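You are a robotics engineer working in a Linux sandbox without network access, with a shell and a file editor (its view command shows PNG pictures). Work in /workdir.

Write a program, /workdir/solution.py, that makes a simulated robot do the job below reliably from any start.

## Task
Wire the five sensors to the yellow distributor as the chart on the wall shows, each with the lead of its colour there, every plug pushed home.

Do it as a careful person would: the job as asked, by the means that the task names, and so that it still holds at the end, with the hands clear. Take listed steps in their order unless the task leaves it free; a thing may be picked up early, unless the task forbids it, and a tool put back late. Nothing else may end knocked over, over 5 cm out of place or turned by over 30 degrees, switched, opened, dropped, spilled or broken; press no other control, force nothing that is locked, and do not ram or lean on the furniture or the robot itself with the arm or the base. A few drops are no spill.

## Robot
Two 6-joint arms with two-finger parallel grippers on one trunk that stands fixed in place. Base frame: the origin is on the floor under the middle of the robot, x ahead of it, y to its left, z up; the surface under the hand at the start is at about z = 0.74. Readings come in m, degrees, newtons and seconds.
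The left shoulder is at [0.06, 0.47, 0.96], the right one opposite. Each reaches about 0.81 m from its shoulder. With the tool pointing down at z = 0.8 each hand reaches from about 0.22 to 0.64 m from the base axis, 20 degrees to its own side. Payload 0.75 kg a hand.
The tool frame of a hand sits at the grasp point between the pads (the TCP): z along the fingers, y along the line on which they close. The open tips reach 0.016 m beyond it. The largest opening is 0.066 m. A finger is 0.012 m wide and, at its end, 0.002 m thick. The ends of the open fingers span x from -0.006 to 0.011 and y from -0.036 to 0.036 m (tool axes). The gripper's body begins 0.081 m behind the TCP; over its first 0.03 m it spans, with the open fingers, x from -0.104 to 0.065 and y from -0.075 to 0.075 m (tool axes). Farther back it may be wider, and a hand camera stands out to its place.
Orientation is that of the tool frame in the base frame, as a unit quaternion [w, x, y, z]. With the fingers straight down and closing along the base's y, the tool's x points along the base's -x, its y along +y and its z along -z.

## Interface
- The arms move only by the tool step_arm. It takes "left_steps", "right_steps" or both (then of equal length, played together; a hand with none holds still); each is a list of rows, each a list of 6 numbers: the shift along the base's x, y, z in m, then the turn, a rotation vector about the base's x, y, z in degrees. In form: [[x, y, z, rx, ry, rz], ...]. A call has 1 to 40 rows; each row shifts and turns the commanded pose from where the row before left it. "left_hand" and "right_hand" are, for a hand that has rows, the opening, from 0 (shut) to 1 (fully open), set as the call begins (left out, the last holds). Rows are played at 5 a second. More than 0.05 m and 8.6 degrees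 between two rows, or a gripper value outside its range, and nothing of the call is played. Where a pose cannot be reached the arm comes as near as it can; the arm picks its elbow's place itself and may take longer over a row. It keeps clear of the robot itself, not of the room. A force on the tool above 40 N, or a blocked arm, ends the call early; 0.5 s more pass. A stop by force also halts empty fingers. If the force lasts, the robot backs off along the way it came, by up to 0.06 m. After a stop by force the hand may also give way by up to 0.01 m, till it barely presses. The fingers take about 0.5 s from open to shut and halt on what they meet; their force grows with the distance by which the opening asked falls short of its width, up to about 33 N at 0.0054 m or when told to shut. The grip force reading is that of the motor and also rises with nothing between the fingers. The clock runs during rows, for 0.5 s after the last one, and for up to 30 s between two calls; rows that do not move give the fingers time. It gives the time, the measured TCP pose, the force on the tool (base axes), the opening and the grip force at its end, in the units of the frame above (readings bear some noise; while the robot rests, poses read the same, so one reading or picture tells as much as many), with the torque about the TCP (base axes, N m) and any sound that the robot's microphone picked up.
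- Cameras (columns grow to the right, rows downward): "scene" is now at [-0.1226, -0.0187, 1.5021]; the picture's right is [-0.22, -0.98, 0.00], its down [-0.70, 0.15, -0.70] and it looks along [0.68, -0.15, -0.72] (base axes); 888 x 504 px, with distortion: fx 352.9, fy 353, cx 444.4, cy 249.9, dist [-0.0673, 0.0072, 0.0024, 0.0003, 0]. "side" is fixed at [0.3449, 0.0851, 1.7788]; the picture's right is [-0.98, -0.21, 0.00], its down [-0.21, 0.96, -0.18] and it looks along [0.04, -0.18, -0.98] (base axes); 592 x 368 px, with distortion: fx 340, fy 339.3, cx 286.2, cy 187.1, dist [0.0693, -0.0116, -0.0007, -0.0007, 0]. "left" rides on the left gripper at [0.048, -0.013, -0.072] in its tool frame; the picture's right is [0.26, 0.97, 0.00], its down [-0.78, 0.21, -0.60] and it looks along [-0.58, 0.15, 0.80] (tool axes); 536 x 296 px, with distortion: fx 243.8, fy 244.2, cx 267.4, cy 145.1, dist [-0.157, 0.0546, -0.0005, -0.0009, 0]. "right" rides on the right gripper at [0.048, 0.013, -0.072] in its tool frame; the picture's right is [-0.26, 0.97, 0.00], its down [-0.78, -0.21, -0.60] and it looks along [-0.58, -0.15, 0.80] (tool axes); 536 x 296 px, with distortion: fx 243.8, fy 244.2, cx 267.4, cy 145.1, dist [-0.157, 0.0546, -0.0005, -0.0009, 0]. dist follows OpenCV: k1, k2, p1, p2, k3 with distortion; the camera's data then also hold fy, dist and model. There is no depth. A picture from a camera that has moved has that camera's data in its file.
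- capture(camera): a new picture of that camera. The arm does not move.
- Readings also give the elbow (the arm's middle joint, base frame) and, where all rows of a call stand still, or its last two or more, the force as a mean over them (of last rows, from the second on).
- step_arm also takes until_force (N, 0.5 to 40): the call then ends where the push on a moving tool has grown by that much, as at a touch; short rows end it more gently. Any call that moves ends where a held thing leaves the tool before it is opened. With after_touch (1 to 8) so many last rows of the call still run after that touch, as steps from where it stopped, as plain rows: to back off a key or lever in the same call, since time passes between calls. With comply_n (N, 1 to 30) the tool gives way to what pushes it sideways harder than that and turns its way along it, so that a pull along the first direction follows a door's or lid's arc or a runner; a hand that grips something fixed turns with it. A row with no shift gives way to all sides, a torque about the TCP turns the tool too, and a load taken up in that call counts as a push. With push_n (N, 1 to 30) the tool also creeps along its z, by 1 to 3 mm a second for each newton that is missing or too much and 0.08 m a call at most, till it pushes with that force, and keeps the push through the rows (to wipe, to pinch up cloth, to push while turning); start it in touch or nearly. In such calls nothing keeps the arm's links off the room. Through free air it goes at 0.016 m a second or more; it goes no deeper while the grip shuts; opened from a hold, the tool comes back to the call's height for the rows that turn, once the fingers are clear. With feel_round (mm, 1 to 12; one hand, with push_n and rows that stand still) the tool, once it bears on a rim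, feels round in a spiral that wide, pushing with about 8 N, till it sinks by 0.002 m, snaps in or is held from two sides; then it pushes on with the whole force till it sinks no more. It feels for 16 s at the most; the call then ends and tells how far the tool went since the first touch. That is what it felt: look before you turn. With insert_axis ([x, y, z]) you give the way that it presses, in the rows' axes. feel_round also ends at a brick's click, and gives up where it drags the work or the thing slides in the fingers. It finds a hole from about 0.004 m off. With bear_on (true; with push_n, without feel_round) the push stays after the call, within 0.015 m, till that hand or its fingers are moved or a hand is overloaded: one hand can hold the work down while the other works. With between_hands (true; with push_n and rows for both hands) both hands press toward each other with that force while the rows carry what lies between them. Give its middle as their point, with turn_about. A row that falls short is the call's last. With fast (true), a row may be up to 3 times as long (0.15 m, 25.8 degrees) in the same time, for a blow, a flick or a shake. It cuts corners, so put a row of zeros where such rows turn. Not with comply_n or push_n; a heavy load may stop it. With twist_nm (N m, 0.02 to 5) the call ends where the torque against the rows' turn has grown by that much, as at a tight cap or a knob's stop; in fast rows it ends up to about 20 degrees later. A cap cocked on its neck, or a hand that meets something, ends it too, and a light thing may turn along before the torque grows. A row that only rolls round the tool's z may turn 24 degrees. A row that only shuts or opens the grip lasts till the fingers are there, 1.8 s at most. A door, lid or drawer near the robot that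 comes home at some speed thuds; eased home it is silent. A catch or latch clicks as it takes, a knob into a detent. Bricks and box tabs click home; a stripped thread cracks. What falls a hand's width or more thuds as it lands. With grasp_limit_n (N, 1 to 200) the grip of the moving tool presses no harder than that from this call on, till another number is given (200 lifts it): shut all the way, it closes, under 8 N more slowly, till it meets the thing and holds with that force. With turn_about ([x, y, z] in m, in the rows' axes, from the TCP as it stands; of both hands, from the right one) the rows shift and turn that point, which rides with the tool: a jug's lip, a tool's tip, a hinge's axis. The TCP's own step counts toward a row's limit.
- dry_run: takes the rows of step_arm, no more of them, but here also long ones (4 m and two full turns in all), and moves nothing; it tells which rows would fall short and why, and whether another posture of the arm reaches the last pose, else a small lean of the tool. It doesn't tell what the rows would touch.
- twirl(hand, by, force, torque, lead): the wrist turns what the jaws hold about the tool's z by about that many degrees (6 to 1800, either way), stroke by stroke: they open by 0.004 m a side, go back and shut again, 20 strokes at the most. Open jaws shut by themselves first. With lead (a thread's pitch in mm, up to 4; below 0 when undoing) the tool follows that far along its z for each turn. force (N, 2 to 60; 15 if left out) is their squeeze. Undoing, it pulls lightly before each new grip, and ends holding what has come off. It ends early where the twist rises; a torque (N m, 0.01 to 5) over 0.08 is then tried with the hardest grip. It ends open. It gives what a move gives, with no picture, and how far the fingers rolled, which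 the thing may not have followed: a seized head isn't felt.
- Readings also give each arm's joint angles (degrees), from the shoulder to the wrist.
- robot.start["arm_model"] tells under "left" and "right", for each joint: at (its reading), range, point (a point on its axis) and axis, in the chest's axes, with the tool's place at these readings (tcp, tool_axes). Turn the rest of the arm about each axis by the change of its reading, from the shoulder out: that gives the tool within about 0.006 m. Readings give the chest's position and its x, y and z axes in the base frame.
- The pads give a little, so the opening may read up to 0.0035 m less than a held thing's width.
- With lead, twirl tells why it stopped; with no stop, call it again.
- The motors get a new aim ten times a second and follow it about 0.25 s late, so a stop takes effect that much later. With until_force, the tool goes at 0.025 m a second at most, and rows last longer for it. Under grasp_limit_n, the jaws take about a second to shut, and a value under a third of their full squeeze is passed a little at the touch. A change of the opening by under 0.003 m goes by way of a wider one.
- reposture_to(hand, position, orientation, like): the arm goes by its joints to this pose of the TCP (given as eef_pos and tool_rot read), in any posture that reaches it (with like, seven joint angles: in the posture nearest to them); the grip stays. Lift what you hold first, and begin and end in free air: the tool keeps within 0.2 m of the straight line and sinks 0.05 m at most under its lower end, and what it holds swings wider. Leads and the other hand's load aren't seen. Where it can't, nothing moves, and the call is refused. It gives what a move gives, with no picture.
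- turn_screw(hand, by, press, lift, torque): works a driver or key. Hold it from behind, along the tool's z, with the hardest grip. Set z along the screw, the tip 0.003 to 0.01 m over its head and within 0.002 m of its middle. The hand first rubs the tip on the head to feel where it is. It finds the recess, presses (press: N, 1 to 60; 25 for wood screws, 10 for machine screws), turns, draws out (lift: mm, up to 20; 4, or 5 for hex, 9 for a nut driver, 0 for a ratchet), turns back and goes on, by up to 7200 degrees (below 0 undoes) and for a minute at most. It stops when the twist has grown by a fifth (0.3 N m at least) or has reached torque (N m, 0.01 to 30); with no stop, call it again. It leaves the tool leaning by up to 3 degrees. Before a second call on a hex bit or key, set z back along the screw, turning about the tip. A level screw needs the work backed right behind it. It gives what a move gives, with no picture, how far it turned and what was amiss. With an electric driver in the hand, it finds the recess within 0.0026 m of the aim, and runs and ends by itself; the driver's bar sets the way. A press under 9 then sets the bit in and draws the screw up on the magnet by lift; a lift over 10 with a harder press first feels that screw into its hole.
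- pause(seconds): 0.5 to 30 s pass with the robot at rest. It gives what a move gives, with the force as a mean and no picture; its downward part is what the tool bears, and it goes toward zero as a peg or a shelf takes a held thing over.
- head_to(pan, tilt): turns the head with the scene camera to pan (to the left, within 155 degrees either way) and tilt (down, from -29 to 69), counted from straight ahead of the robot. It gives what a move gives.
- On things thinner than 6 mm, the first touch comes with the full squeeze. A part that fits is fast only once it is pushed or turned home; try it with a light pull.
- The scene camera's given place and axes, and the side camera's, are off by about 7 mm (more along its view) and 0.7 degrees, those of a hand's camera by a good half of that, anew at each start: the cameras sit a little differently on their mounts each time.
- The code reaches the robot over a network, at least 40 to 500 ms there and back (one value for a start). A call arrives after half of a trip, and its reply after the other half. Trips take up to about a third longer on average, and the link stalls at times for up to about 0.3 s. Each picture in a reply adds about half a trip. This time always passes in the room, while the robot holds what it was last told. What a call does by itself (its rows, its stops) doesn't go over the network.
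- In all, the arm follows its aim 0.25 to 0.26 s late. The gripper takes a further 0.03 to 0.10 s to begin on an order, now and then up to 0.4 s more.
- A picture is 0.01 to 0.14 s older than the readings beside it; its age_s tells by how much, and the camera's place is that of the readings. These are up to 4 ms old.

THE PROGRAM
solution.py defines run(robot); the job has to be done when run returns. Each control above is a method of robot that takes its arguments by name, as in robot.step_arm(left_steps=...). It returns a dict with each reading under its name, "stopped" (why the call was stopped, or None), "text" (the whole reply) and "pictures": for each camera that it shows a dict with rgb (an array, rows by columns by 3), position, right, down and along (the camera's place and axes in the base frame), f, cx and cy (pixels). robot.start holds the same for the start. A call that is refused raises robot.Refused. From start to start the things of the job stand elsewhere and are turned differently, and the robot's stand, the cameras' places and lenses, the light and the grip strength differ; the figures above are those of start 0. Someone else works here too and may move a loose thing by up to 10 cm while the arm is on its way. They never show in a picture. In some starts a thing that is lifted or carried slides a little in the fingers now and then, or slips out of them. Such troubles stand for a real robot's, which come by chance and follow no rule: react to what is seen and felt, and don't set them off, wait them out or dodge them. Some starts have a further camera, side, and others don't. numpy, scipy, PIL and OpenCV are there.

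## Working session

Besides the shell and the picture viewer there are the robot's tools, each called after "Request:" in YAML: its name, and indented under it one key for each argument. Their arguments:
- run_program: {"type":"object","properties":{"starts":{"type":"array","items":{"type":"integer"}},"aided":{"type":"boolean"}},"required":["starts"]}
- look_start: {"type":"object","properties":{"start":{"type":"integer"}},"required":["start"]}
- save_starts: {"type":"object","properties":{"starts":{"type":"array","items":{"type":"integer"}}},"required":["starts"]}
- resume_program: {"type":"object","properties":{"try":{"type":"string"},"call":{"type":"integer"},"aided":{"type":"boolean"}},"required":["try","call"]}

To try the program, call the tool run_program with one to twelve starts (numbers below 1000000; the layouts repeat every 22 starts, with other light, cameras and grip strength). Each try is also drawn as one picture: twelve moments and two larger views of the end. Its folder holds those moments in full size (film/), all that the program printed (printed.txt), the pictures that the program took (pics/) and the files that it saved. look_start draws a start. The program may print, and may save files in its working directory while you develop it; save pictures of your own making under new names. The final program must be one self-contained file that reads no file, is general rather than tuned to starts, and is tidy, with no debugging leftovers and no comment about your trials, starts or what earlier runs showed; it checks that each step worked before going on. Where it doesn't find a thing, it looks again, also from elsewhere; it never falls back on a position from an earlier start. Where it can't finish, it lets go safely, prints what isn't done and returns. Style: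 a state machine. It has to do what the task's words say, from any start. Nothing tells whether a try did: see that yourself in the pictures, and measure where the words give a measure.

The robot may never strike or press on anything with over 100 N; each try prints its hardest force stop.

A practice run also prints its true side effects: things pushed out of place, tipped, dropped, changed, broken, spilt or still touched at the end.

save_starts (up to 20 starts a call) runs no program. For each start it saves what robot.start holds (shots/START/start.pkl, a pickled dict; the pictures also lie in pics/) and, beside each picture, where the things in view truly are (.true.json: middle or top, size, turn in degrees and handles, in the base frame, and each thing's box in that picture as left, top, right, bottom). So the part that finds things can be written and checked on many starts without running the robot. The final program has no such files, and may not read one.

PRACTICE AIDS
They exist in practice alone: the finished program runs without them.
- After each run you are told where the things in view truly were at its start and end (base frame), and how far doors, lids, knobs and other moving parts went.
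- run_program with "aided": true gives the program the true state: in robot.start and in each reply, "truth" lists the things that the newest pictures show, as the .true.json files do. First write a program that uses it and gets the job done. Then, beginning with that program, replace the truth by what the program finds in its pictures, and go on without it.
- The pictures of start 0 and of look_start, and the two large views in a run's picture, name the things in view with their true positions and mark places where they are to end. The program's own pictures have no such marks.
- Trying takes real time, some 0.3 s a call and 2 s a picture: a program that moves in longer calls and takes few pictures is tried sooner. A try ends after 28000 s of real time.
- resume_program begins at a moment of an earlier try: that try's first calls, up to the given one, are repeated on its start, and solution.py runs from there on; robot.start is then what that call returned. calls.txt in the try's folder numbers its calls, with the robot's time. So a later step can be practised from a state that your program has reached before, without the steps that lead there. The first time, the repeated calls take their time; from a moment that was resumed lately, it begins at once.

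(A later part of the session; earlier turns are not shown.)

```bash
cd /workdir; cat src/3_plugs.py
```

```text
# ---------------------------------------------------------------- seeing plugs

# A plug, counted from its tip: pin, metal collar, coloured body, strain relief.
PIN_END, COLLAR_END, BODY_END, PLUG_LENGTH = 0.00955, 0.01645, 0.0354, 0.0474
PIN_RADIUS, COLLAR_RADIUS, BODY_RADIUS = 0.00262, 0.0061, 0.00583
GRIP_STATION = 0.0245
LYING_Z = TABLE_Z + 0.006

# How surfaces look beside the table's green: log red/green, log blue/green, log brightness and its spread.
LOOKS = {"table": (0.0, 0.0, -0.15, 0.4), "plate": (0.22, 0.06, 0.2, 0.22), "yellow": (0.34, -1.15, -0.15, 0.45),
         "orange": (0.82, -0.82, -0.2, 0.45), "blue": (-0.38, 0.68, -0.45, 0.45), "grey": (0.13, 0.15, -0.22, 0.25),
         "black": (0.13, 0.12, -1.2, 0.33)}


@dataclass
class Plug:
    """A plug's tip and the direction in which it points, or arrays of many such poses."""
    tip: np.ndarray
    direction: np.ndarray
    score: float = 0.0

    def __getitem__(self, index):
        return Plug(self.tip[index], self.direction[index], self.score[index])

    def at(self, station):
        return self.tip - station * self.direction

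    def to_tool(self, tcp, axes):
        return Plug((self.tip - tcp) @ axes, self.direction @ axes, self.score)

    def from_tool(self, tcp, axes):
        return Plug(tcp + axes @ self.tip, axes @ self.direction, self.score)


def surface_layers(view):
    """For each kind of surface, how likely each pixel shows it."""
    image = cv2.GaussianBlur(view.image, (0, 0), 0.6) + 6
    red, green, blue = np.moveaxis(image, -1, 0)
    table = (green > 1.12 * red) & (green > 1.04 * blue) & (green < 1.45 * red) & (green > 60)
    if table.sum() < 300:
        raise Setback("the picture shows too little of the table to tell colours by")
    ratio = image / np.median(image[table], axis=0)
    chroma = np.log(ratio[..., 0] / ratio[..., 1]) + 1j * np.log(ratio[..., 2] / ratio[..., 1])
    brightness = np.log(ratio.mean(-1))
    noise = 0.025 + 1.5 / image.mean(-1)
    layers = {}
    for name, (redness, blueness, level, spread) in LOOKS.items():
        hue = complex(redness, blueness)
        off = (chroma - hue) * np.exp(-1j * np.angle(hue))
        misfit = ((off.real / (noise + 0.25 * abs(hue))) ** 2 + (off.imag / (noise + 0.08 * abs(hue))) ** 2
                  + ((brightness - level) / spread) ** 2)
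        layers[name] = np.exp(-0.5 * misfit)
    total = sum(layers.values()) + 0.004
    layers = {name: (layer / total).astype(np.float32) for name, layer in layers.items()}
    layers["metal"] = np.exp(-0.5 * (np.abs(chroma - complex(0.19, 0.12)) / (noise + 0.06)) ** 2).astype(np.float32)
    return layers


def plug_frame(view, tips, directions):
    """For each plug pose, rows of: backward along it, sideways in the picture, and toward the camera."""
    sideways = unit(np.cross(directions, tips - 0.02 * directions - view.position))
    return np.stack([-directions, sideways, np.cross(directions, sideways)], -2)


def colour_score(view, layers, colour, tips, directions):
    """How well the colours at each pose agree with a plug of this colour, from 0 to 1."""
    frames = plug_frame(view, tips, directions)

    def mean(name, stations, offsets):
        points = tips[:, None] + grid(stations, offsets, [0.0]) @ frames
        return view.sample(points, layers[name] * view.visible).mean(1)

    along_body = np.linspace(0.02, 0.032, 4)
    body = mean(colour, along_body, [-0.0035, 0, 0.0035])
    flanks = mean(colour, along_body, [-0.0095, 0.0095])
    waist = mean(colour, [0.043, 0.047], [-0.006, 0.006])
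    tail = mean(colour, [0.038, 0.042, 0.046, 0.05], [0])
    metal = (2 * mean("metal", [0.011, 0.014], [-0.003, 0, 0.003]) + mean("metal", [0.003, 0.006], [0])) / 3
    ahead = np.maximum(mean(colour, [-0.01, -0.007, -0.004], [0]), mean(colour, [0.002, 0.005], [-0.0058, 0.0058]))
    stained = 0 if colour == "grey" else mean(colour, [0.011, 0.014], [-0.003, 0, 0.003])
    return (body * (1 - flanks) * (1 - 0.6 * waist) * (0.3 + 0.7 * tail) * (0.3 + 0.7 * metal)
            * (1 - 0.8 * ahead) * (1 - 0.5 * stained))


def plug_outline(view, plug):
    """The edges that a plug shows from about this side as weights, points and normals, in the axes of plug_frame."""
    share = np.linspace(0, 1, 6)[:, None]
    front = 1.8 * share - 0.9
    flanks = np.array([[-1.6], [-1.5], [-1.2], [1.2], [1.5], [1.6]])
    backward, sideways, toward = np.eye(3)
    sight = unit(plug_frame(view, plug.tip, plug.direction) @ (view.position - plug.tip))
    dome = np.cos(front) * np.cross(sight, sideways) + np.sin(front) * sideways
    edges = [(1.5, PIN_RADIUS * (backward + dome), dome)]
    for weight, first, last in ((0.7, (0.003, PIN_RADIUS), (0.0062, PIN_RADIUS)),
                                (0.6, (PIN_END + 0.001, COLLAR_RADIUS), (COLLAR_END - 0.001, COLLAR_RADIUS)),
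                                (0.4, (COLLAR_END + 0.002, BODY_RADIUS), (BODY_END - 0.001, BODY_RADIUS)),
                                (0.7, (0.039, 0.004), (0.046, 0.00275))):
        stations, radii = np.hsplit(first + share * np.subtract(last, first), 2)
        edges += [(weight, stations * backward + radii * side, np.tile(side, (6, 1))) for side in (sideways, -sideways)]
    for weight, station, radius, angles in ((1.0, PIN_END, COLLAR_RADIUS, front), (1.3, COLLAR_END, BODY_RADIUS, front),
                                            (1.2, BODY_END, BODY_RADIUS, front), (0.6, PLUG_LENGTH, 0.0023, flanks)):
        arc = np.sin(angles) * sideways + np.cos(angles) * toward
        edges.append((weight, station * backward + radius * arc, np.tile(backward, (6, 1))))
    return [np.array(column) for column in zip(*edges)]


def fit_plug(view, guess, shifts, turns, hidden=0.0):
    """Lays the plug's outline, but for the hidden length at its tip, on the edges in the picture.

    The plug may leave the guess by the given shifts and by turns about its body, each a vector whose length is the
    likely size of that error.
    """
    weights, points, normals = plug_outline(view, guess)
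    weights = weights * (points[..., 0].mean(1) > hidden - 0.001)
    shading = np.log(cv2.GaussianBlur(view.image, (0, 0), 0.6) + 25)
    pixel = length(guess.tip - view.position) / view.focal[0]
    shifts, turns = np.array(shifts), np.array(turns)

    def poses(values):
        directions = unit(guess.direction + np.cross(values[:, len(shifts):] @ turns, guess.direction))
        return guess.at(GRIP_STATION) + values[:, :len(shifts)] @ shifts + GRIP_STATION * directions, directions

    def contrast(values, reach):
        tips, directions = poses(values)
        frames = plug_frame(view, tips, directions)[:, None]
        inner, outer = (view.sample(tips[:, None, None] + (points + step * normals) @ frames, shading)
                        for step in (-reach, reach))
        return np.log1p(length(inner - outer) / 0.12).mean(2) @ weights / weights.sum()

    random = np.random.default_rng(0)
    spread = np.eye(len(shifts) + len(turns))
    best = np.zeros((1, len(spread)))
    for stage, count in enumerate([3000, 1000, 600, 400, 300, 300, 200, 200]):
        steps = random.standard_normal((count, len(spread))) @ spread
        values = np.concatenate([best, best[random.integers(len(best), size=count)] + steps])
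        scores = contrast(values, max(pixel, 0.001 * 0.75 ** stage)) - 0.01 * (values ** 2).sum(1)
        best = values[np.argsort(-scores)[:30]]
        spread = 0.6 * np.linalg.cholesky(np.cov(best.T) + 1e-5 * np.eye(len(spread))).T
    tips, directions = poses(best[:1])
    return Plug(tips[0], directions[0], contrast(best[:1], pixel)[0])


def fit_lying(view, guess, sway=0.003):
    sideways = unit(np.cross(UP, guess.direction))
    return fit_plug(view, guess, [sway * guess.direction, sway * sideways, 0.002 * UP], [0.15 * UP, 0.07 * sideways])


def lying_plugs(view, colour, low, high):
    """Plugs of this colour that seem to lie flat within the rectangle, the likeliest first."""
    layers = surface_layers(view)
    points = level_grid(low, high, LYING_Z, 0.002)
    if min(points.shape[:2]) < 10:
        return []
    patch = view.sample(points, layers[colour] * view.visible)
    core = cv2.GaussianBlur(patch, (0, 0), 1.5)
    blobs = np.where(core > 0.45, core - cv2.GaussianBlur(patch, (0, 0), 5), 0)
    order = np.argsort(-blobs.ravel())[:min(400, (blobs > 0.12).sum())]
    if not len(order):
        return []
    directions = np.tile(heading(np.radians(np.arange(0, 360, 12))), (len(order), 1))
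    middles = np.repeat(points.reshape(-1, 3)[order], 30, axis=0)
    tips = middles + 0.026 * directions
    scores = colour_score(view, layers, colour, tips, directions)
    plugs = []
    while len(plugs) < 4 and scores.max() > 0.12:
        best = scores.argmax()
        plugs.append(Plug(tips[best], directions[best], scores[best]))
        scores = np.where(length(middles - middles[best]) < 0.011, 0, scores)
    return plugs


def hide_fingers(view, tcp, axes, width):
    wedge = [(x, y, 0.018) for x in (-0.008, 0.008) for y in (-0.001, 0.004)]
    wedge += [(x, y, z) for x in (-0.017, 0.018) for y, z in ((-0.001, -0.055), (0.037, -0.04))]
    knuckle = grid([-0.02, 0.021], [0.002, 0.062], [-0.034, -0.06])
    for corners in (np.array(wedge), knuckle):
        lines = corners[:, None, None] + np.linspace(0, 1, 9)[:, None] * (corners - corners[:, None])[:, :, None]
        for sign in (-1, 1):
            view.hide(tcp + (lines.reshape(-1, 3) + [0, width / 2, 0]) * [1, sign, 1] @ axes.T)


def finger_room(view, plug):
    """How much of the ground where the fingers come down beside the plug is bare, from 0 to 1."""
    layers = surface_layers(view)
    frame = np.array([-plug.direction, unit(np.cross(UP, plug.direction)), UP])
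    spots = plug.tip + grid(np.linspace(0.018, 0.036, 7), [-0.017, -0.013, -0.01, 0.01, 0.013, 0.017], [-0.003]) @ frame
    return float(view.sample(spots, layers["table"] + layers["plate"]).mean())
```

```bash
cd /workdir; cat src/4_motion.py
```

```text
# ---------------------------------------------------------------- moving

def box_distance(points, boxes):
    """Distance from each point to the nearest of the boxes (low, high); negative inside."""
    nearest = np.full(points.shape[:-1], np.inf)
    for low, high in boxes:
        outside = np.maximum(np.array(low) - points, points - np.array(high))
        nearest = np.minimum(nearest, length(np.maximum(outside, 0)) + np.minimum(outside.max(-1), 0))
    return nearest


class Room:
    """What lies round the arms and what they have to keep clear of."""

    STAND = ((-1, -1, 0), (0.186, 1, 0.837))
    PLATE = ((-0.05, -0.162, TABLE_Z - 0.1), (0.146, 0.162, 0.749))

    def __init__(self, calibration, table_low, table_high):
        """The table's corners are counted from the panel."""
        self.calibration = calibration
        self.low, self.high = table_low, table_high
        self.plugged = {}

    def socket(self, socket):
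        return self.calibration.from_panel(SOCKETS[socket])

    def table_corners(self):
        panel = self.calibration.values[:2]
        return np.array([0.2, panel[1] + self.low[1] - 0.05]), panel + self.high + [0, 0.02]

    def fittings(self):
        """Boxes round the distributor, the sensors and the standing plugs, counted from the panel."""
        boxes = [((0.086, -0.104, TABLE_Z), (0.133, 0.104, SOCKETS[0, 2]))]
        boxes += [((-0.026, y - 0.018, TABLE_Z), (0.017, y + 0.018, z)) for _, y, z in SOCKETS[SENSORS]]
        return boxes + [(SOCKETS[k] - [0.006, 0.006, 0.02], SOCKETS[k] + [0.006, 0.006, 0.038]) for k in self.plugged]

    def distance(self, points):
        wall = self.high[0]
        walls = [((wall, -2, 0), (2, 2, 3)), ((wall - 0.02, -2, 1.08), (2, 2, 3)),
                 ((-2, -2, 0), (2, self.low[1] - 0.03, 0.83)), ((wall - 0.2, -2, 0), (2, self.low[1] - 0.05, 1.05))]
        near_panel = box_distance(self.calibration.to_panel(points), walls + self.fittings() + [self.PLATE])
        return np.minimum(np.minimum(near_panel, box_distance(points, [self.STAND])), points[..., 2] - TABLE_Z + 0.004)

    def off_plate(self, points):
        """Level distance from the panel's plate; negative over it."""
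        return box_distance(self.calibration.to_panel(points) * [1, 1, 0] + (TABLE_Z - 0.05) * UP, [self.PLATE])

    def table_space(self, points):
        """Distance from points on the table to its edges, the robot's stand and the panel."""
        local = self.calibration.to_panel(points)
        return np.min([points[..., 0] - self.STAND[1][0], self.high[0] - local[..., 0], self.high[1] - local[..., 1],
                       local[..., 1] - self.low[1], self.off_plate(points)], axis=0)

    def clearance(self, side, joints, opening):
        """Free space round the hand and forearm at each of these postures."""
        joints = np.nan_to_num(joints)
        centres, radii = arm_spheres(side, joints, opening)
        # The robot shuns its own stand by its readings, whatever their errors.
        as_read = arm_spheres(side, joints - self.calibration.joint_errors(side, joints), opening)[0]
        return (np.minimum(self.distance(centres), box_distance(as_read, [self.STAND])) - radii).min(-1)

    def plugs_in(self, view, colour, low, high):
        """The plugs of this colour that the picture shows lying within the rectangle, the likeliest first."""
        for box in self.fittings() + [((-0.05, -0.162, TABLE_Z), self.PLATE[1])] * (colour == "grey"):
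            view.hide(self.calibration.from_panel(grid(*np.transpose(box))))
        table_low, table_high = self.table_corners()
        edge = np.array(self.STAND[1])
        shadow = edge[0] + (edge[0] - view.position[0]) * (edge[2] - LYING_Z) / max(view.position[2] - edge[2], 0.01)
        table_low[0] = max(table_low[0], shadow + 0.005)
        plugs = lying_plugs(view, colour, np.maximum(low[:2], table_low), np.minimum(high[:2], table_high))
        return [self.resting(view, plug) for plug in plugs]

    def traces(self, view, colour):
        """Where a picture from afar suggests plugs of this colour, or failing that its cable."""
        low, high = self.table_corners()
        low = np.array([0.24, low[1]])
        plugs = self.plugs_in(view, colour, low, high)
        points = level_grid(low + [0.01, 0.08], high - [0.015, 0.05], LYING_Z, 0.002)
        amount = cv2.GaussianBlur(view.sample(points, surface_layers(view)[colour] * view.visible), (0, 0), 15)
        densest = points.reshape(-1, 3)[amount.argmax()]
        return [plug.at(GRIP_STATION) for plug in plugs[:2] if plug.score > 0.3] + [densest]

    def resting(self, view, plug):
        """Lifts the ends of a plug, taken to lie on the table, along the lines of sight where the plate is there."""
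        ends = np.array([plug.at(0.012), plug.at(0.034)])
        lifted = ends + (view.position - ends) * (self.PLATE[1][2] - TABLE_Z) / (view.position[2] - LYING_Z)
        front, rear = np.where(self.off_plate(lifted)[:, None] < 0, lifted, ends)
        return Plug(front + 0.012 * unit(front - rear), unit(front - rear), plug.score)


class Arm:
    """One arm.  Poses and joint angles given to it and by it are true ones, corrected by the calibration."""

    def __init__(self, cell, side):
        self.cell, self.side = cell, side
        self.holding = False
        self.anchor = None

    def read(self, name):
        return self.cell.readings[f"{self.side}_{name}"]

    def read_joints(self):
        sign = -1 if self.side == "left" else 1
        return np.radians(np.delete(self.read("joint angles"), 2) * [sign, 1, 1, sign, 1, sign])

    def errors(self, joints):
        return self.cell.calibration.joint_errors(self.side, joints)

    def joints(self):
        return self.read_joints() + self.errors(self.read_joints())

    def pose(self):
        tcp, axes, _ = forward(self.side, self.joints())
        return tcp + self.read("eef_pos") - forward(self.side, self.read_joints())[0], axes

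    def play(self, rows, opening=None, **options):
        """Plays rows; tells whether they were stopped."""
        if opening is not None:
            options[f"{self.side}_hand"] = opening / FULL_OPENING
        parts = np.maximum(length(rows[:, :3]) / 0.048, length(rows[:, 3:]) / 8.4).astype(int) + 1
        rows = np.repeat(rows / parts[:, None], parts, axis=0)
        for first in range(0, len(rows), 40):
            options[f"{self.side}_steps"] = rows[first:first + 40].tolist()
            stopped = self.cell.call("step_arm", **options)["stopped"]
            if self.holding and self.read("width") < 0.007:
                self.holding = False
                raise Setback(f"the plug slipped out of the {self.side} hand")
            if stopped:
                return True
        return False

    def hold(self, rows, opening=None, **options):
        return self.play(np.zeros((rows, 6)), opening, **options)

    def shift(self, offset, stride=0.02, **options):
        count = int(length(offset) / stride) + 1
        return self.play(np.tile(np.concatenate([offset / count, np.zeros(3)]), (count, 1)), **options)

    def rows(self, way, stride=0.035):
        return rows_along(self.side, way - self.errors(way), stride)

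    def follow(self, way, stride=0.035, **options):
        if self.play(self.rows(way, stride), **options):
            raise Setback(f"the {self.side} arm was stopped on its way")

    def touch_down(self, reach):
        """Goes down till the hand, or what it holds, bears on something twice at the same height."""
        for _ in range(4):
            height = self.pose()[0][2]
            if self.shift(-reach * UP, stride=0.004, until_force=5) and height - self.pose()[0][2] < 0.002:
                return
            reach = 0.012
        raise Setback(f"the {self.side} hand found nothing to rest on")

    def raised(self, joints, height, back=0.0):
        """The posture with the TCP as far toward this height, and back toward the robot, as the arm gets it."""
        tcp, axes, _ = forward(self.side, joints)
        trials = inverse(self.side, tcp + np.linspace(1, 0, 6)[:, None] * [-back, 0, max(height - tcp[2], 0)], axes)
        usable = (joint_room(trials) > -0.15) & (np.abs(trials - joints).max(-1) < 1.5)
        return trials[usable.argmax()] if usable.any() else joints

    def detours(self, start, goal, floor):
        """Postures to go through so that the hand rises to the floor's height before it crosses, plain ones first."""
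        for height, back in grid([floor, floor + 0.05, floor - 0.04], [0.0, 0.05]):
            first, last = self.raised(start, height, back), self.raised(goal, height, back)
            yield first, last
            yield first, self.raised(sweep(self.side, first, last, 3)[1], height + 0.03, 0.05), last
        random = np.random.default_rng(0)
        for scatter in np.linspace(0.1, 0.6, 120):
            first, last = (self.raised(joints, floor - random.uniform(0, 0.1), random.uniform(-0.03, 0.08))
                           for joints in (start, goal))
            middle = first + random.uniform(0.2, 0.8) * (last - first) + scatter * random.standard_normal(6)
            if joint_room(middle) > 0 and forward(self.side, middle)[0][2] > floor - 0.06:
                yield first, middle, last

    def route(self, goal, floor, start=None):
        """A free way to the goal, on which a lead that is plugged in at the anchor stays slack."""
        if not np.isfinite(goal).all():
            raise Setback(f"the pose is out of the {self.side} arm's reach")
        start = self.joints() if start is None else start
        width, room = self.read("width"), self.cell.room
        at_ends = room.clearance(self.side, np.array([start, goal]), width)
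        for stops in self.detours(start, goal, floor):
            stops = (start, *stops, goal)
            way = np.concatenate([sweep(self.side, a, b, 30) for a, b in zip(stops, stops[1:])])
            tcp = forward(self.side, way)[0]
            spans = np.zeros(2) if self.anchor is None else length(tcp - self.anchor)
            needed = np.min([ends - 0.003 + 0.1 * length(tcp - tcp[k]) for k, ends in zip((0, -1), at_ends)], axis=0)
            if (spans.max() < max(spans[0], spans[-1], 0.24) + 0.012
                    and (room.clearance(self.side, way, width) > np.minimum(needed, 0.012)).all()):
                return way
        raise Setback(f"there is no free way for the {self.side} arm")

    def travel(self, goal, floor=0.92, stride=0.035, **options):
        """Goes to a posture by a free way; after a stop it tries once more, slowly."""
        if self.play(self.rows(self.route(goal, floor), stride), **options):
            self.follow(self.route(goal, floor), stride / 2, **options)

    def rest_joints(self):
        return inverse(self.side, np.array([0.3, SHOULDER[self.side][1], 1.03]), tool_axes(0.0, 0.0))

    def rest(self):
        if np.abs(self.joints() - self.rest_joints()).max() > 0.1:
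            self.travel(self.rest_joints())

    def settle(self, tcp, axes, tolerance, **options):
        """Comes down on a pose closely.

        Friction leaves each joint behind its aim, but always by the same amount when it arrives from the same side.
        So the arm backs up and comes down again with its aim corrected, until it is there.
        """
        goal = inverse(self.side, tcp, axes)
        rise = inverse(self.side, tcp + 0.012 * UP, axes) - goal
        if not np.isfinite(rise).all() or np.abs(goal - self.joints()).max() > 1.2:
            raise Setback(f"the pose is out of the {self.side} arm's reach")
        above = goal + np.copysign(np.maximum(np.abs(rise), np.radians([0.9, 0.6, 0.8, 1.5, 1.5, 1.5])), rise)
        for attempt in range(4):
            here, turn = self.pose()
            if attempt and length(here - tcp) < tolerance and np.abs(turn - axes).max() < 0.02:
                break
            now = self.joints()
            stops = np.concatenate([np.linspace(now, above, int(length(tcp - here) / 0.015) + 2),
                                    np.linspace(above, goal, 4)[1:]])
            rows = rows_between(*forward(self.side, stops - self.errors(stops))[:2])
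            rows[0, :3] -= here - forward(self.side, now)[0]
            if self.play(np.concatenate([rows, np.zeros((1, 6))]), **options):
                raise Setback(f"the {self.side} hand met something")

    def mount(self, view):
        """Where the readings put the camera of this picture, in the tool's axes."""
        tcp, axes, _ = forward(self.side, self.read_joints())
        return (view.position - tcp) @ axes, axes.T @ view.axes

    def look(self):
        """A picture from the hand's camera, with the camera's true place."""
        view = View(self.cell.call("capture", camera=self.side)["pictures"][self.side])
        view.mount = self.mount(view)
        view.position, view.axes = self.cell.calibration.camera(self.side, self.read_joints(), view.mount)
        hide_fingers(view, *self.pose(), self.read("width"))
        return view

    def viewpoints(self, target, distances, tilts, aim):
        """Free postures from which the camera sees the target along the aim (tool axes): joints, tilts, distances."""
        options = grid(np.radians(np.arange(-180, 180, 15)), np.radians(tilts), distances)
        axes = tool_axes(options[:, 0], options[:, 1])
        mirror = np.array([1, -1 if self.side == "left" else 1, 1])
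        in_tool = mirror * ([0.048, 0.013, -0.072] + options[:, 2:] * unit(np.array(aim)))
        tcp = target - turned(axes, in_tool)
        joints = inverse(self.side, tcp, axes)
        usable = np.flatnonzero((joint_room(joints) > 0.02) & (tcp[:, 2] > TABLE_Z + 0.05))
        usable = usable[self.cell.room.clearance(self.side, joints[usable], FULL_OPENING) > 0.025]
        return joints[usable], options[usable, 1], options[usable, 2]


class Cell:
    """The robot with what it knows of its surroundings."""

    def __init__(self, robot):
        self.robot = robot
        self.readings = robot.start
        self.arms = {side: Arm(self, side) for side in SIDES}
        self.calibration = Calibration(np.zeros(2), 0.0)
        self.room = None
        self.sounds = []

    def call(self, name, **arguments):
        try:
            reply = getattr(self.robot, name)(**arguments)
        except self.robot.Refused as refusal:
            raise Setback(f"{name} was refused: {refusal}") from refusal
        if "left_eef_pos" in reply:
            self.readings = reply
        self.sounds += [sound for sound in ("snap", "pop") if sound in str(reply.get("heard"))]
        return reply

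    def use(self, arm):
        """Gets the other arm out of the way."""
        for other in self.arms.values():
            if other is not arm:
                other.rest()

    def scene(self, pan, tilt):
        """A picture from the head, moved by the error with which the head first saw the panel."""
        self.call("head_to", pan=pan, tilt=tilt)
        view = View(self.call("capture", camera="scene")["pictures"]["scene"])
        view.position[:2] += (self.calibration.values - self.calibration.guess)[:2]
        return view

    def look_from(self, options):
        """A picture from the cheapest of these (cost, arm, joints), or None if there are none."""
        if not options:
            return None
        _, arm, joints = min(options, key=lambda option: option[0])
        self.use(arm)
        arm.travel(joints, opening=FULL_OPENING)
        arm.hold(1)
        return arm.look()

    def look_down(self, spot, tilt):
        """A picture of a spot on the table from the hand that gets there most easily with about this tilt."""
        options = []
        for arm in self.arms.values():
            joints, tilts, distances = arm.viewpoints(spot, [0.22, 0.27], range(-40, 41, 16), (-0.44, -0.13, 0.89))
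            costs = 2 * np.abs(tilts - tilt) + 0.4 * length(joints - arm.joints()) - 2 * distances
            options += zip(costs, [arm] * len(costs), joints)
        return self.look_from(options)

    def look_across(self, spot, azimuth):
        """An oblique picture toward about this azimuth, in which the spot lies beyond the fingertips."""
        options = []
        for arm in self.arms.values():
            joints, tilts, distances = arm.viewpoints(spot, [0.18, 0.2], [22, 30, 38], (-0.33, -0.09, 0.94))
            facing = unit(forward(arm.side, joints)[1][..., 2] * [1, 1, 0])
            costs = 2 * length(facing - heading(azimuth)) - tilts + 0.1 * length(joints - arm.joints()) + 5 * distances
            options += zip(costs, [arm] * len(costs), joints)
        return self.look_from(options)

    def survey(self):
        """Finds the panel and the table; gives the wiring on the chart."""
        for arm in self.arms.values():
            arm.follow(sweep(arm.side, arm.joints(), arm.rest_joints()), opening=FULL_OPENING)
        for pan, tilt in ((-6, 46), (-6, 36), (10, 50), (-22, 50), (0, 58)):
            view = self.scene(pan, tilt)
            distributor = find_distributor(view)
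            if distributor is None:
                continue
            middle, along = distributor
            yaw = np.arctan2(-along[0], along[1])
            panel_at = middle - 0.1 * heading(yaw)
            low, high = find_table(view, panel_at)
            wiring = read_chart(view, high[0], panel_at[1])
            if wiring:
                self.calibration = Calibration(panel_at, yaw)
                self.room = Room(self.calibration, low - panel_at[:2], high - panel_at[:2])
                return wiring
        raise Setback("the distributor or the chart can't be seen")

    def calibrate(self, arm):
        """Looks at the sockets from postures that differ as much as they can, until enough pictures agree."""
        middle = self.calibration.from_panel(np.array([0.055, 0.0, 0.775]))
        joints, tilts, _ = arm.viewpoints(middle, [0.19, 0.24, 0.3], [-35, -15, 5, 20, 35, 50], (-0.36, -0.1, 0.93))
        chosen = [np.argmin(np.abs(tilts) + 0.2 * length(joints - arm.joints()))]
        weighted = joints * [1.5, 1.5, 1.5, 1, 1.5, 0.6]
        while len(chosen) < min(14, len(joints)):
            chosen.append(length(weighted[:, None] - weighted[chosen]).min(1).argmax())
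        for batch in (chosen[:1], chosen[1:8], chosen[8:]):
            while batch and self.calibration.agreeing(arm.side) < 7:
                nearest = min(batch, key=lambda k: length(joints[k] - arm.joints()))
                batch.remove(nearest)
                arm.travel(joints[nearest], floor=0.88)
                arm.hold(1)
                view = arm.look()
                rings = find_rings(view, self.calibration.from_panel(SOCKETS))
                self.calibration.add(Sighting(arm.side, arm.read_joints(), view.mount, rings))
        arm.rest()
        if self.calibration.agreeing(arm.side) < 5:
            raise Setback(f"the {arm.side} camera doesn't find the sockets")
```

```bash
cd /workdir; cat src/5_skills.py src/6_plan.py
```

```text
# ---------------------------------------------------------------- handling plugs

SLANT = np.radians(42)
FINGER_END = np.array([0.0, 0.0, 0.016])
GRIP_OPENING = 0.026
SEAT_DEPTH = 0.0107
EASED_GRIP, FULL_GRIP = 4, 200
DOWNWARD = [0, 0, -1]


@dataclass
class Grip:
    """A way to take a lying plug: the fingers lean toward its tip; the camera is on the tip's side unless flipped."""
    arm: Arm
    lean: float = SLANT
    flipped: bool = False
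    skew: float = 0.0

    def pose(self, plugs):
        yaw = np.arctan2(plugs.direction[..., 1], plugs.direction[..., 0]) + self.skew
        axes = tool_axes(yaw, self.lean) if self.flipped else tool_axes(yaw + np.pi, -self.lean)
        station = GRIP_STATION + 0.004 * (np.sin(SLANT) - abs(np.sin(self.lean)))
        finger_end = plugs.at(station) + 0.006 * (abs(np.sin(self.lean)) - 1) * UP
        return finger_end - axes @ FINGER_END, axes

    def joints(self, plugs, height=0.0):
        tcp, axes = self.pose(plugs)
        return inverse(self.arm.side, tcp + height * UP, axes)

    def ease(self, plugs):
        """How comfortably the arm can grip there and lift again, up to 1; negative where it can't."""
        joints = np.stack([self.joints(plugs), self.joints(plugs, 0.05)])
        ease = np.array(np.minimum(joint_room(joints).min(0) / 0.25, 1))
        reached = ease > -0.5
        space = self.arm.cell.room.clearance(self.arm.side, joints[:, reached], GRIP_OPENING).min(0)
        ease[reached] = np.minimum(ease[reached], (space - 0.001) / 0.008)
        return ease.clip(-1, 1)

    def blocked(self, plug):
        """Whether a finger would come down on the panel's plate while the plug lies lower."""
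        tcp, axes = self.pose(plug)
        ends = tcp + (FINGER_END + grid([-0.005, 0.005], [-GRIP_OPENING / 2, GRIP_OPENING / 2], [0])) @ axes.T
        return plug.at(GRIP_STATION)[2] < LYING_Z + 0.005 and self.arm.cell.room.off_plate(ends).min() < 0.002

    def squared(self):
        return replace(self, skew=0.0)

    def aim(self):
        """Where a plug that lies flat is in the tool's axes when the fingers are about to shut."""
        plug = Plug(np.zeros(3), heading(0.0))
        return plug.to_tool(*self.squared().pose(plug))

    def hold(self):
        """Where the plug is held: the squeeze draws it a little deeper between the fingers."""
        aim = self.aim()
        return Plug(aim.tip + 0.0025 * (UP @ self.squared().pose(Plug(np.zeros(3), heading(0.0)))[1]), aim.direction)


def upright_axes(held, azimuth):
    """Tool axes, facing the azimuth, in which the held plug points straight down."""
    axes = tool_axes(0.0, np.arctan2(held.direction[0], held.direction[2]))
    roll = Rotation.from_rotvec(np.cross(axes @ held.direction, -UP)).as_matrix()
    return rot_z(azimuth) @ roll @ axes


def insertion_options(arm, held, socket):
    """Azimuths from which the arm could push the held plug into the socket, and the ease of each."""
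    room = arm.cell.room
    azimuths = np.radians(np.arange(-130, 131, 5))
    axes = upright_axes(held, azimuths)
    seated = room.socket(socket) - SEAT_DEPTH * UP - axes @ held.tip
    tcps = [seated - back * axes[..., 2] for back in (0.0, 0.02, 0.045)] + [seated + 0.04 * UP]
    joints = inverse(arm.side, np.stack(tcps), axes)
    space = room.clearance(arm.side, joints[:3], 0.016).min(0)
    return azimuths, np.minimum(np.minimum(joint_room(joints).min(0) / 0.35, (space + 0.003) / 0.016), 1)


def plug_near(cell, view, colour, expected, within):
    """The plug of this colour that the picture shows near the expected one."""
    middle = expected.at(GRIP_STATION)
    found = cell.room.plugs_in(view, colour, middle - within - 0.025, middle + within + 0.025)
    guesses = [expected] + [plug for plug in found[:2] if length(plug.at(GRIP_STATION) - middle) < within]
    plugs = [fit_lying(view, guess) for guess in guesses]
    layers = surface_layers(view)
    tints = [colour_score(view, layers, colour, plug.tip[None], plug.direction[None])[0] for plug in plugs]
    print("near", [(round(float(plug.score), 2), round(float(tint), 2)) for plug, tint in zip(plugs, tints)])
    best = np.argmax([plug.score + 2 * tint for plug, tint in zip(plugs, tints)])
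    if tints[best] < 0.15:
        raise Setback(f"the {colour} plug is not where it was expected")
    return plugs[best]


def approach_plug(grip, colour, plug):
    """Brings the open fingers just over the plug, guided by the hand's camera; gives the plug as seen last."""
    arm = grip.arm
    for _ in range(3):
        nearby = length((arm.pose()[0] - plug.tip)[:2]) < 0.07
        arm.travel(grip.joints(plug, 0.03), floor=0.79 if nearby else 0.91, opening=0.042)
        before, plug = plug, plug_near(arm.cell, arm.look(), colour, plug, 0.06)
        if grip.ease(plug) < -0.4:
            raise Setback(f"the {colour} plug lies awkwardly for this grip")
        if length(plug.tip - before.tip) < 0.02:
            break
    tcp, axes = grip.pose(plug)
    arm.settle(tcp + 0.008 * UP, axes, 0.002, opening=GRIP_OPENING)
    return plug


def shut_on_plug(grip, colour, plug):
    """Sets the fingers down beside the plug, checks by sight and shuts them; gives the plug's place in the hand."""
    arm, aim = grip.arm, grip.aim()
    for last in (False, True):
        arm.touch_down(0.026)
        plug = plug_near(arm.cell, arm.look(), colour, plug, 0.03)
        seen = plug.to_tool(*arm.pose())
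        error = seen.at(GRIP_STATION) - aim.at(GRIP_STATION)
        along, above = error @ aim.direction, -(arm.pose()[1] @ error)[2]
        askew = abs(np.arcsin(seen.direction[1]))
        print("grip error", np.array([along, error[1], above]) * 1e3, np.degrees(askew), np.degrees(plug.direction[2]))
        if (np.abs([along, error[1], max(above, 0)]) < ([0.007] * 3 if last else [0.0035, 0.007, 0.005])).all() and askew < 0.7:
            break
        if last:
            raise Setback(f"the fingers don't get round the {colour} plug")
        arm.shift(0.015 * UP, stride=0.005)
        tcp, axes = grip.pose(plug)
        arm.settle(tcp + 0.012 * UP, axes, 0.002)
    arm.hold(4, opening=0.0)
    print("width", arm.read("width"))
    if not 0.009 < arm.read("width") < 0.013:
        raise Setback(f"the fingers missed the {colour} plug")
    arm.holding = True
    direction = unit(seen.direction * [1, 0, 1])
    return Plug(grip.hold().at(GRIP_STATION) + (GRIP_STATION + along) * direction, direction)


def held_plug(arm, view, held):
    """Where the plug sits in the fingers now, allowing that it has slid or turned since it was held so."""
    tcp, axes = arm.pose()
    closing = axes[:, 1]
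    expected = held.from_tool(tcp, axes)

    def fit(guess, doubt):
        ray = unit(guess.at(GRIP_STATION) - view.position)
        return fit_plug(view, guess, [doubt * guess.direction, doubt * ray, 0.0007 * closing],
                        [40 * doubt * closing, 0.015 * np.cross(closing, guess.direction)])

    def moved(slide, pivot):
        direction = Rotation.from_rotvec(pivot * closing).apply(expected.direction)
        return Plug(expected.at(GRIP_STATION) + (GRIP_STATION + slide) * direction, direction)

    fits = [fit(moved(slide, 0.0), 0.004) for slide in (0.0, -0.007, 0.007)]
    if max(plug.score for plug in fits) < 1.4:
        fits += [fit(moved(slide, pivot), 0.004) for slide, pivot in grid([-0.012, 0.0], [-0.95, -0.5, 0.5])]
    return fit(max(fits, key=lambda plug: plug.score - 4 * length(plug.tip - expected.tip)), 0.002).to_tool(tcp, axes)


def stands_out(held):
    """How far the held plug's tip is beyond the fingers, along the plug."""
    return (held.tip - FINGER_END) @ held.direction


def panel_shift(view, sockets):
    """By how much the sockets are seen off their places, and which of them show as empty."""
    steps = 0.001 * grid(np.arange(-8, 9), np.arange(-8, 9), [0])
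    scores = ring_score(view, sockets[:, None] + steps) - 10 * length(steps)
    centres, scores = centre_rings(view, sockets + steps[scores.argmax(1)])
    shown = (scores > 0.45) & (length(sockets - view.position) < 0.34)
    rays = unit(centres - view.position)
    across = np.eye(3) - rays[:, :, None] * rays[:, None]
    errors = 0.003 * length(sockets - view.position)
    shift = np.zeros(3)
    for tolerance in (0.004, 0.0015, 0.0007):
        misses = length(turned(across, centres - sockets - shift))
        weighted = across * (shown / (1 + (misses / tolerance) ** 2) ** 2 / errors ** 2)[:, None, None]
        prior = np.diag(np.array([0.003, 0.003, 0.0015]) ** -2)
        shift = np.linalg.solve(weighted.sum(0) + prior, turned(weighted, centres - sockets).sum(0))
    return shift, shown & (misses < 0.0015)


def line_up(arm, held, socket, azimuth):
    """Looks at the plug and its socket together from just over it; gives the plug's place in the hand and the mouth."""
    sockets = arm.cell.room.socket(slice(None))
    mouth = sockets[socket]
    for height in (0.01, 0.0075):
        axes = upright_axes(held, azimuth)
        arm.settle(mouth + height * UP - axes @ held.tip, axes, 0.002)
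        view = arm.look()
        before, held = held, held_plug(arm, view, held)
        shift, shown = panel_shift(view, sockets)
        print("low look", shift * 1e3, np.flatnonzero(shown), (held.tip - before.tip) * 1e3, held.score)
        mouth = sockets[socket] + shift
        if shown[socket] and length(held.tip - before.tip) < 0.003:
            break
    return held, mouth


def push_home(arm, start):
    """Lowers the held plug into the socket, feels for the hole and pushes; tells whether the plug snapped in.

    The start is the TCP at which the plug's tip is at the socket's mouth.
    """
    sounds, first = arm.cell.sounds, len(arm.cell.sounds)

    def depth():
        offset = start - arm.pose()[0]
        print("  depth", -offset * 1e3, arm.read("contact_force"))
        return offset[2] if length(offset[:2]) < 0.007 else -np.inf

    depth()
    arm.shift(-0.016 * UP, stride=0.003, until_force=5)
    if depth() < 0.003:
        arm.hold(3, push_n=8, feel_round=4, insert_axis=DOWNWARD)
    reached = depth()
    if reached > 0.0025 and ("snap" not in sounds[first:] or reached < SEAT_DEPTH - 0.0007):
        arm.hold(3, push_n=18, feel_round=2, insert_axis=DOWNWARD)
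    return sounds[first:][-1:] == ["snap"] and depth() > SEAT_DEPTH / 2


def seems_home(view, mouth):
    """Whether the picture shows a plug standing upright and all the way down in the socket."""
    seated = Plug(mouth - PIN_END * UP, -UP)
    if length(mouth - view.position) > 0.24 or not view.sees(seated.at(np.linspace(0.011, 0.045, 6)[:, None])).all():
        return False
    ray = unit(mouth - view.position)
    sideways = unit(np.cross(ray, UP))
    seen = fit_plug(view, replace(seated, tip=seated.tip + 0.002 * UP), [0.003 * UP, 0.0012 * sideways],
                    [0.05 * ray, 0.02 * sideways], hidden=PIN_END + 0.001)
    offset = seen.at(GRIP_STATION) - seated.at(GRIP_STATION)
    print("   standing", mouth[:2], offset * 1e3, np.degrees(np.arccos(-seen.direction[2])), seen.score)
    return seen.score > 1.15 and -0.0015 < offset[2] < 0.0028 and length(offset[:2]) < 0.003 and seen.direction[2] < -0.995


def grip_standing(grip, socket, azimuth):
    """Takes a plug that stands in its socket; gives its place in the hand, or None if none is there."""
    arm, held = grip.arm, grip.hold()
    axes = upright_axes(held, azimuth)
    tcp = arm.cell.room.socket(socket) - SEAT_DEPTH * UP - axes @ held.tip
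    arm.travel(inverse(arm.side, tcp - 0.055 * axes[:, 2], axes), opening=GRIP_OPENING)
    arm.settle(tcp - 0.015 * axes[:, 2], axes, 0.003)
    arm.settle(tcp, axes, 0.001)
    print("standing grip", (arm.pose()[0] - tcp) * 1e3)
    arm.hold(4, opening=0.0)
    print("width", arm.read("width"))
    arm.holding = 0.009 < arm.read("width") < 0.016
    return held if arm.holding else None


def let_go(arm, retreat):
    arm.holding, arm.anchor = False, None
    arm.hold(3, opening=GRIP_OPENING, grasp_limit_n=FULL_GRIP)
    arm.shift(retreat, stride=0.012)


def back_off(arm):
    """Lets go of a standing plug and takes the fingers away from it and its cable."""
    let_go(arm, 0.01 * UP - 0.037 * arm.pose()[1][:, 2])
    arm.shift(0.04 * UP)


def lay_flat(grip, place, floor):
    """Takes the held plug to a place on the table and sets it down with an eased grip, in which it turns flat."""
    tcp, axes = grip.pose(place)
    grip.arm.travel(grip.joints(place, 0.04), floor=floor, stride=0.025)
    grip.arm.settle(tcp + 0.02 * UP, axes, 0.005)
    grip.arm.hold(2, grasp_limit_n=EASED_GRIP)
    print("eased", grip.arm.read("width"), grip.arm.read("gripper_force"))
    grip.arm.touch_down(0.034)


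def trail(arm, start, goal):
    """Lifts a loose lead so that it hangs from the start posture, sets its free plug down and goes on to the goal."""
    tcp, axes, _ = forward(arm.side, start)
    arm.travel(start, floor=tcp[2] + 0.08, stride=0.025)
    arm.hold(6)
    onward = (forward(arm.side, goal)[0] - tcp) * [1, 1, 0]
    touched = inverse(arm.side, tcp - 0.05 * UP + 0.05 * onward, axes)
    if not np.isfinite(touched).all():
        raise Setback("the way down is out of reach")
    way = arm.route(goal, 0.0, start=touched)
    arm.follow(np.concatenate([sweep(arm.side, arm.joints(), touched), way]), stride=0.018)


# ---------------------------------------------------------------- choosing places and grips

class Planner:
    """Judges grips and places for one lead, from a picture of the table.  Each setback adds chance to its choices."""

    def __init__(self, cell, view, layers, colour, setbacks):
        self.cell, self.room, self.view = cell, cell.room, view
        self.clutter = cv2.GaussianBlur((1 - layers["table"] - layers[colour]).clip(0, 1) * view.visible, (0, 0), 1.0)
        self.setbacks = setbacks
        self.random = np.random.default_rng(setbacks)

    def chance(self, *shape):
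        return min(0.12 * self.setbacks, 0.5) * self.random.standard_normal(shape)

    def best(self, places):
        """The best of the scored places, or None if there are none."""
        return places[(places.score + self.chance(len(places.score))).argmax()] if len(places.score) else None

    def inserters(self, socket):
        """The arms that can push a plug into the socket, with their ease."""
        eases = {arm: insertion_options(arm, Grip(arm).hold(), socket)[1].max() for arm in self.cell.arms.values()}
        return {arm: ease for arm, ease in eases.items() if ease > min(0.25, max(eases.values()) - 0.01)}

    def places(self, middles, yaws):
        """Plugs lying at these points, scored by the bare table round them."""
        directions = heading(yaws)
        middles = np.c_[middles[:, :2], np.full(len(middles), LYING_Z)]
        places = Plug(middles + GRIP_STATION * directions, directions)
        space = np.min([self.room.table_space(places.at(station)) for station in (0.0, PLUG_LENGTH)], axis=0)
        around = middles[:, None] + 0.0075 * grid(np.arange(-3, 4), np.arange(-3, 4), [0])
        untidiness = np.minimum(4 * self.view.sample(around, self.clutter).mean(-1), 1)
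        places.score = 40 * np.minimum(space - 0.025, 0) - 1.2 * untidiness
        return places

    def table_places(self, anchor):
        """Places all over the table, or within the reach of a lead that is plugged in at the anchor."""
        low, high = self.room.table_corners()
        step, turn = (0.03, 20) if anchor is None else (0.015, 15)
        options = grid(np.arange(0.225, high[0], step), np.arange(low[1], high[1], step), np.radians(range(0, 360, turn)))
        usable = self.room.table_space(options) > 0.02
        if anchor is not None:
            usable &= length(options[:, :2] - self.room.socket(anchor)[:2]) < 0.21
        return self.places(options[usable], options[usable, 2])

    @staticmethod
    def strain(places, point):
        """How much cable it takes from each plug to the point, and by what angle it bends on the way."""
        offset = (point - places.at(PLUG_LENGTH)) * [1, 1, 0]
        bend = np.arccos(np.clip(-(unit(offset) * places.direction).sum(-1), -1, 1))
        return length(offset) + 0.03 * (bend - np.sin(bend)), bend

    def prospects(self, places, socket):
        """How well plugs that come to lie about so could be taken to the socket."""
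        return np.max([worth * np.mean([Grip(arm, lean, skew=skew).ease(places) for skew in (-0.3, 0.3)], axis=0)
                       + min(ease, 0.6) for arm, ease in self.inserters(socket).items()
                       for lean, worth in ((SLANT, 2.0), (0.44, 1.3), (0.09, 1.3))], axis=0)

    def landings(self, first, second):
        """Where the free plug could be laid on the way to the first socket, scored for its own way to the second."""
        yaws, radii = grid(np.radians(range(0, 360, 8)), [0.12, 0.15, 0.175]).T
        places = self.places(self.room.socket(first) + radii[:, None] * heading(yaws), yaws)
        from_edge = places.at(GRIP_STATION)[:, 0] - self.room.STAND[1][0]
        places.score += self.prospects(places, second) + 3 * radii + 30 * np.minimum(from_edge - 0.075, 0)
        return places

    def first_merit(self, first, second, seen_at):
        """The prospects of a loose lead if it goes into this socket first; better if it needn't change hands."""
        ease = max(min(ease, 0.6) + 0.8 * (length(seen_at - SHOULDER[arm.side]) < 0.62)
                   for arm, ease in self.inserters(first).items())
        return ease + self.landings(first, second).score.max()

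    def hanging(self, arm, spots, axes, hang):
        """Postures from which the free plug hangs just over the spots, and whether they are free."""
        joints = inverse(arm.side, spots + 0.02 * UP - hang, axes)
        return joints, np.minimum(joint_room(joints), self.room.clearance(arm.side, joints, 0.012) - 0.015) > 0

    def landing(self, arm, held, azimuth, first, second):
        """The best landing for the free plug and the posture from which to let it down."""
        places = self.landings(first, second)
        turns = np.radians([0, -25, 25, -50, 50])[:, None]
        joints, free = self.hanging(arm, places.at(-0.015), upright_axes(held, azimuth + turns),
                                    0.04 * heading(azimuth + turns) - 0.28 * UP)
        if not free.any():
            raise Setback("there is no place for the free plug")
        merits = places.score + self.chance(len(places.score)) - 0.3 * np.abs(turns) - 99 * ~free
        turn, place = np.unravel_index(merits.argmax(), merits.shape)
        return places[place], joints[turn, place]

    def reachable(self, places, grip, joints):
        """Those places that the grip can reach, scored also by its ease and by how far the joints have to turn."""
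        ease = grip.ease(places)
        places = places[ease > 0.1]
        places.score += ease[ease > 0.1] - 0.15 * np.abs(grip.joints(places) - joints).max(-1)
        return places

    def reseating_place(self, arm, joints, anchor, rest):
        """Where the arm can lay its plug and take it again at a slant; the lead's other end is at the rest."""
        places = self.reachable(self.table_places(anchor), Grip(arm), joints)
        needed, bend = self.strain(places, rest)
        places.score -= 0.4 * bend + (3 if anchor is None else 15) * np.maximum(needed - 0.15, 0)
        return self.best(places if anchor is None else places[needed < 0.205])

    def handing_place(self, grip, joints, anchor, socket):
        """Where the grip can leave its plug for a better grip."""
        places = self.table_places(anchor)
        if anchor is None:
            behind = places.at(0.25)
            tcp, axes = grip.pose(places)
            free = self.hanging(grip.arm, behind, axes, -0.055 * places.direction - 0.325 * UP)[1]
            over_plate = self.room.off_plate(behind) < 0.02
            places.score += free + np.where(over_plate, -0.5, 30 * np.minimum(self.room.table_space(behind) - 0.02, 0))
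        else:
            needed, bend = self.strain(places, self.room.socket(anchor))
            places.score -= bend
            places = places[(needed < 0.165) & (bend < 0.9)]
        places = self.reachable(places, grip, joints)
        places = places[np.argsort(-places.score)[:500]]
        prospects = self.prospects(places, socket)
        places.score += 1.5 * prospects
        return self.best(places[prospects > 0.4])

    def standing_grip(self, socket, leans):
        """The grip, with one of these leans, and the azimuth for taking the plug that stands in the socket."""
        options = []
        for arm, lean in product(self.cell.arms.values(), leans):
            azimuths, ease = insertion_options(arm, Grip(arm, lean).hold(), socket)
            merits = np.minimum(ease, 0.7) + 0.6 * lean - 0.25 * np.abs(azimuths) + self.chance(len(ease))
            options.append((merits.max(), Grip(arm, lean), azimuths[merits.argmax()]))
        return max(options, key=lambda option: option[0])[1:]

    def grips(self, plugs, socket):
        """Possible grips as (plug, grip, what has to follow), the best first."""
        inserters, options = self.inserters(socket), []
        for plug, arm, flipped, lean, skew in product(plugs, self.cell.arms.values(), (False, True),
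                                                      (SLANT, 0.44, 0.09, -0.35, -0.66), (0, -0.25, 0.25, -0.48, 0.48)):
            grip = Grip(arm, lean, flipped, skew)
            ease = grip.ease(plug)
            if ease > 0.05:
                suits = arm in inserters and not flipped and lean > 0
                then, worth = ("carry", 2.4) if suits and lean == SLANT else ("reseat", 1.4) if suits else ("hand on", 0)
                merit = worth + min(ease, 0.8) + suits * min(inserters.get(arm, 0), 0.6) + 2 * plug.score
                merit -= 1.8 * abs(skew) + 0.4 * abs(lean - 0.5) + 2 * grip.blocked(plug)
                options.append((merit + self.chance(), plug, grip, then))
        return [option[1:] for option in sorted(options, key=lambda option: -option[0])]
```

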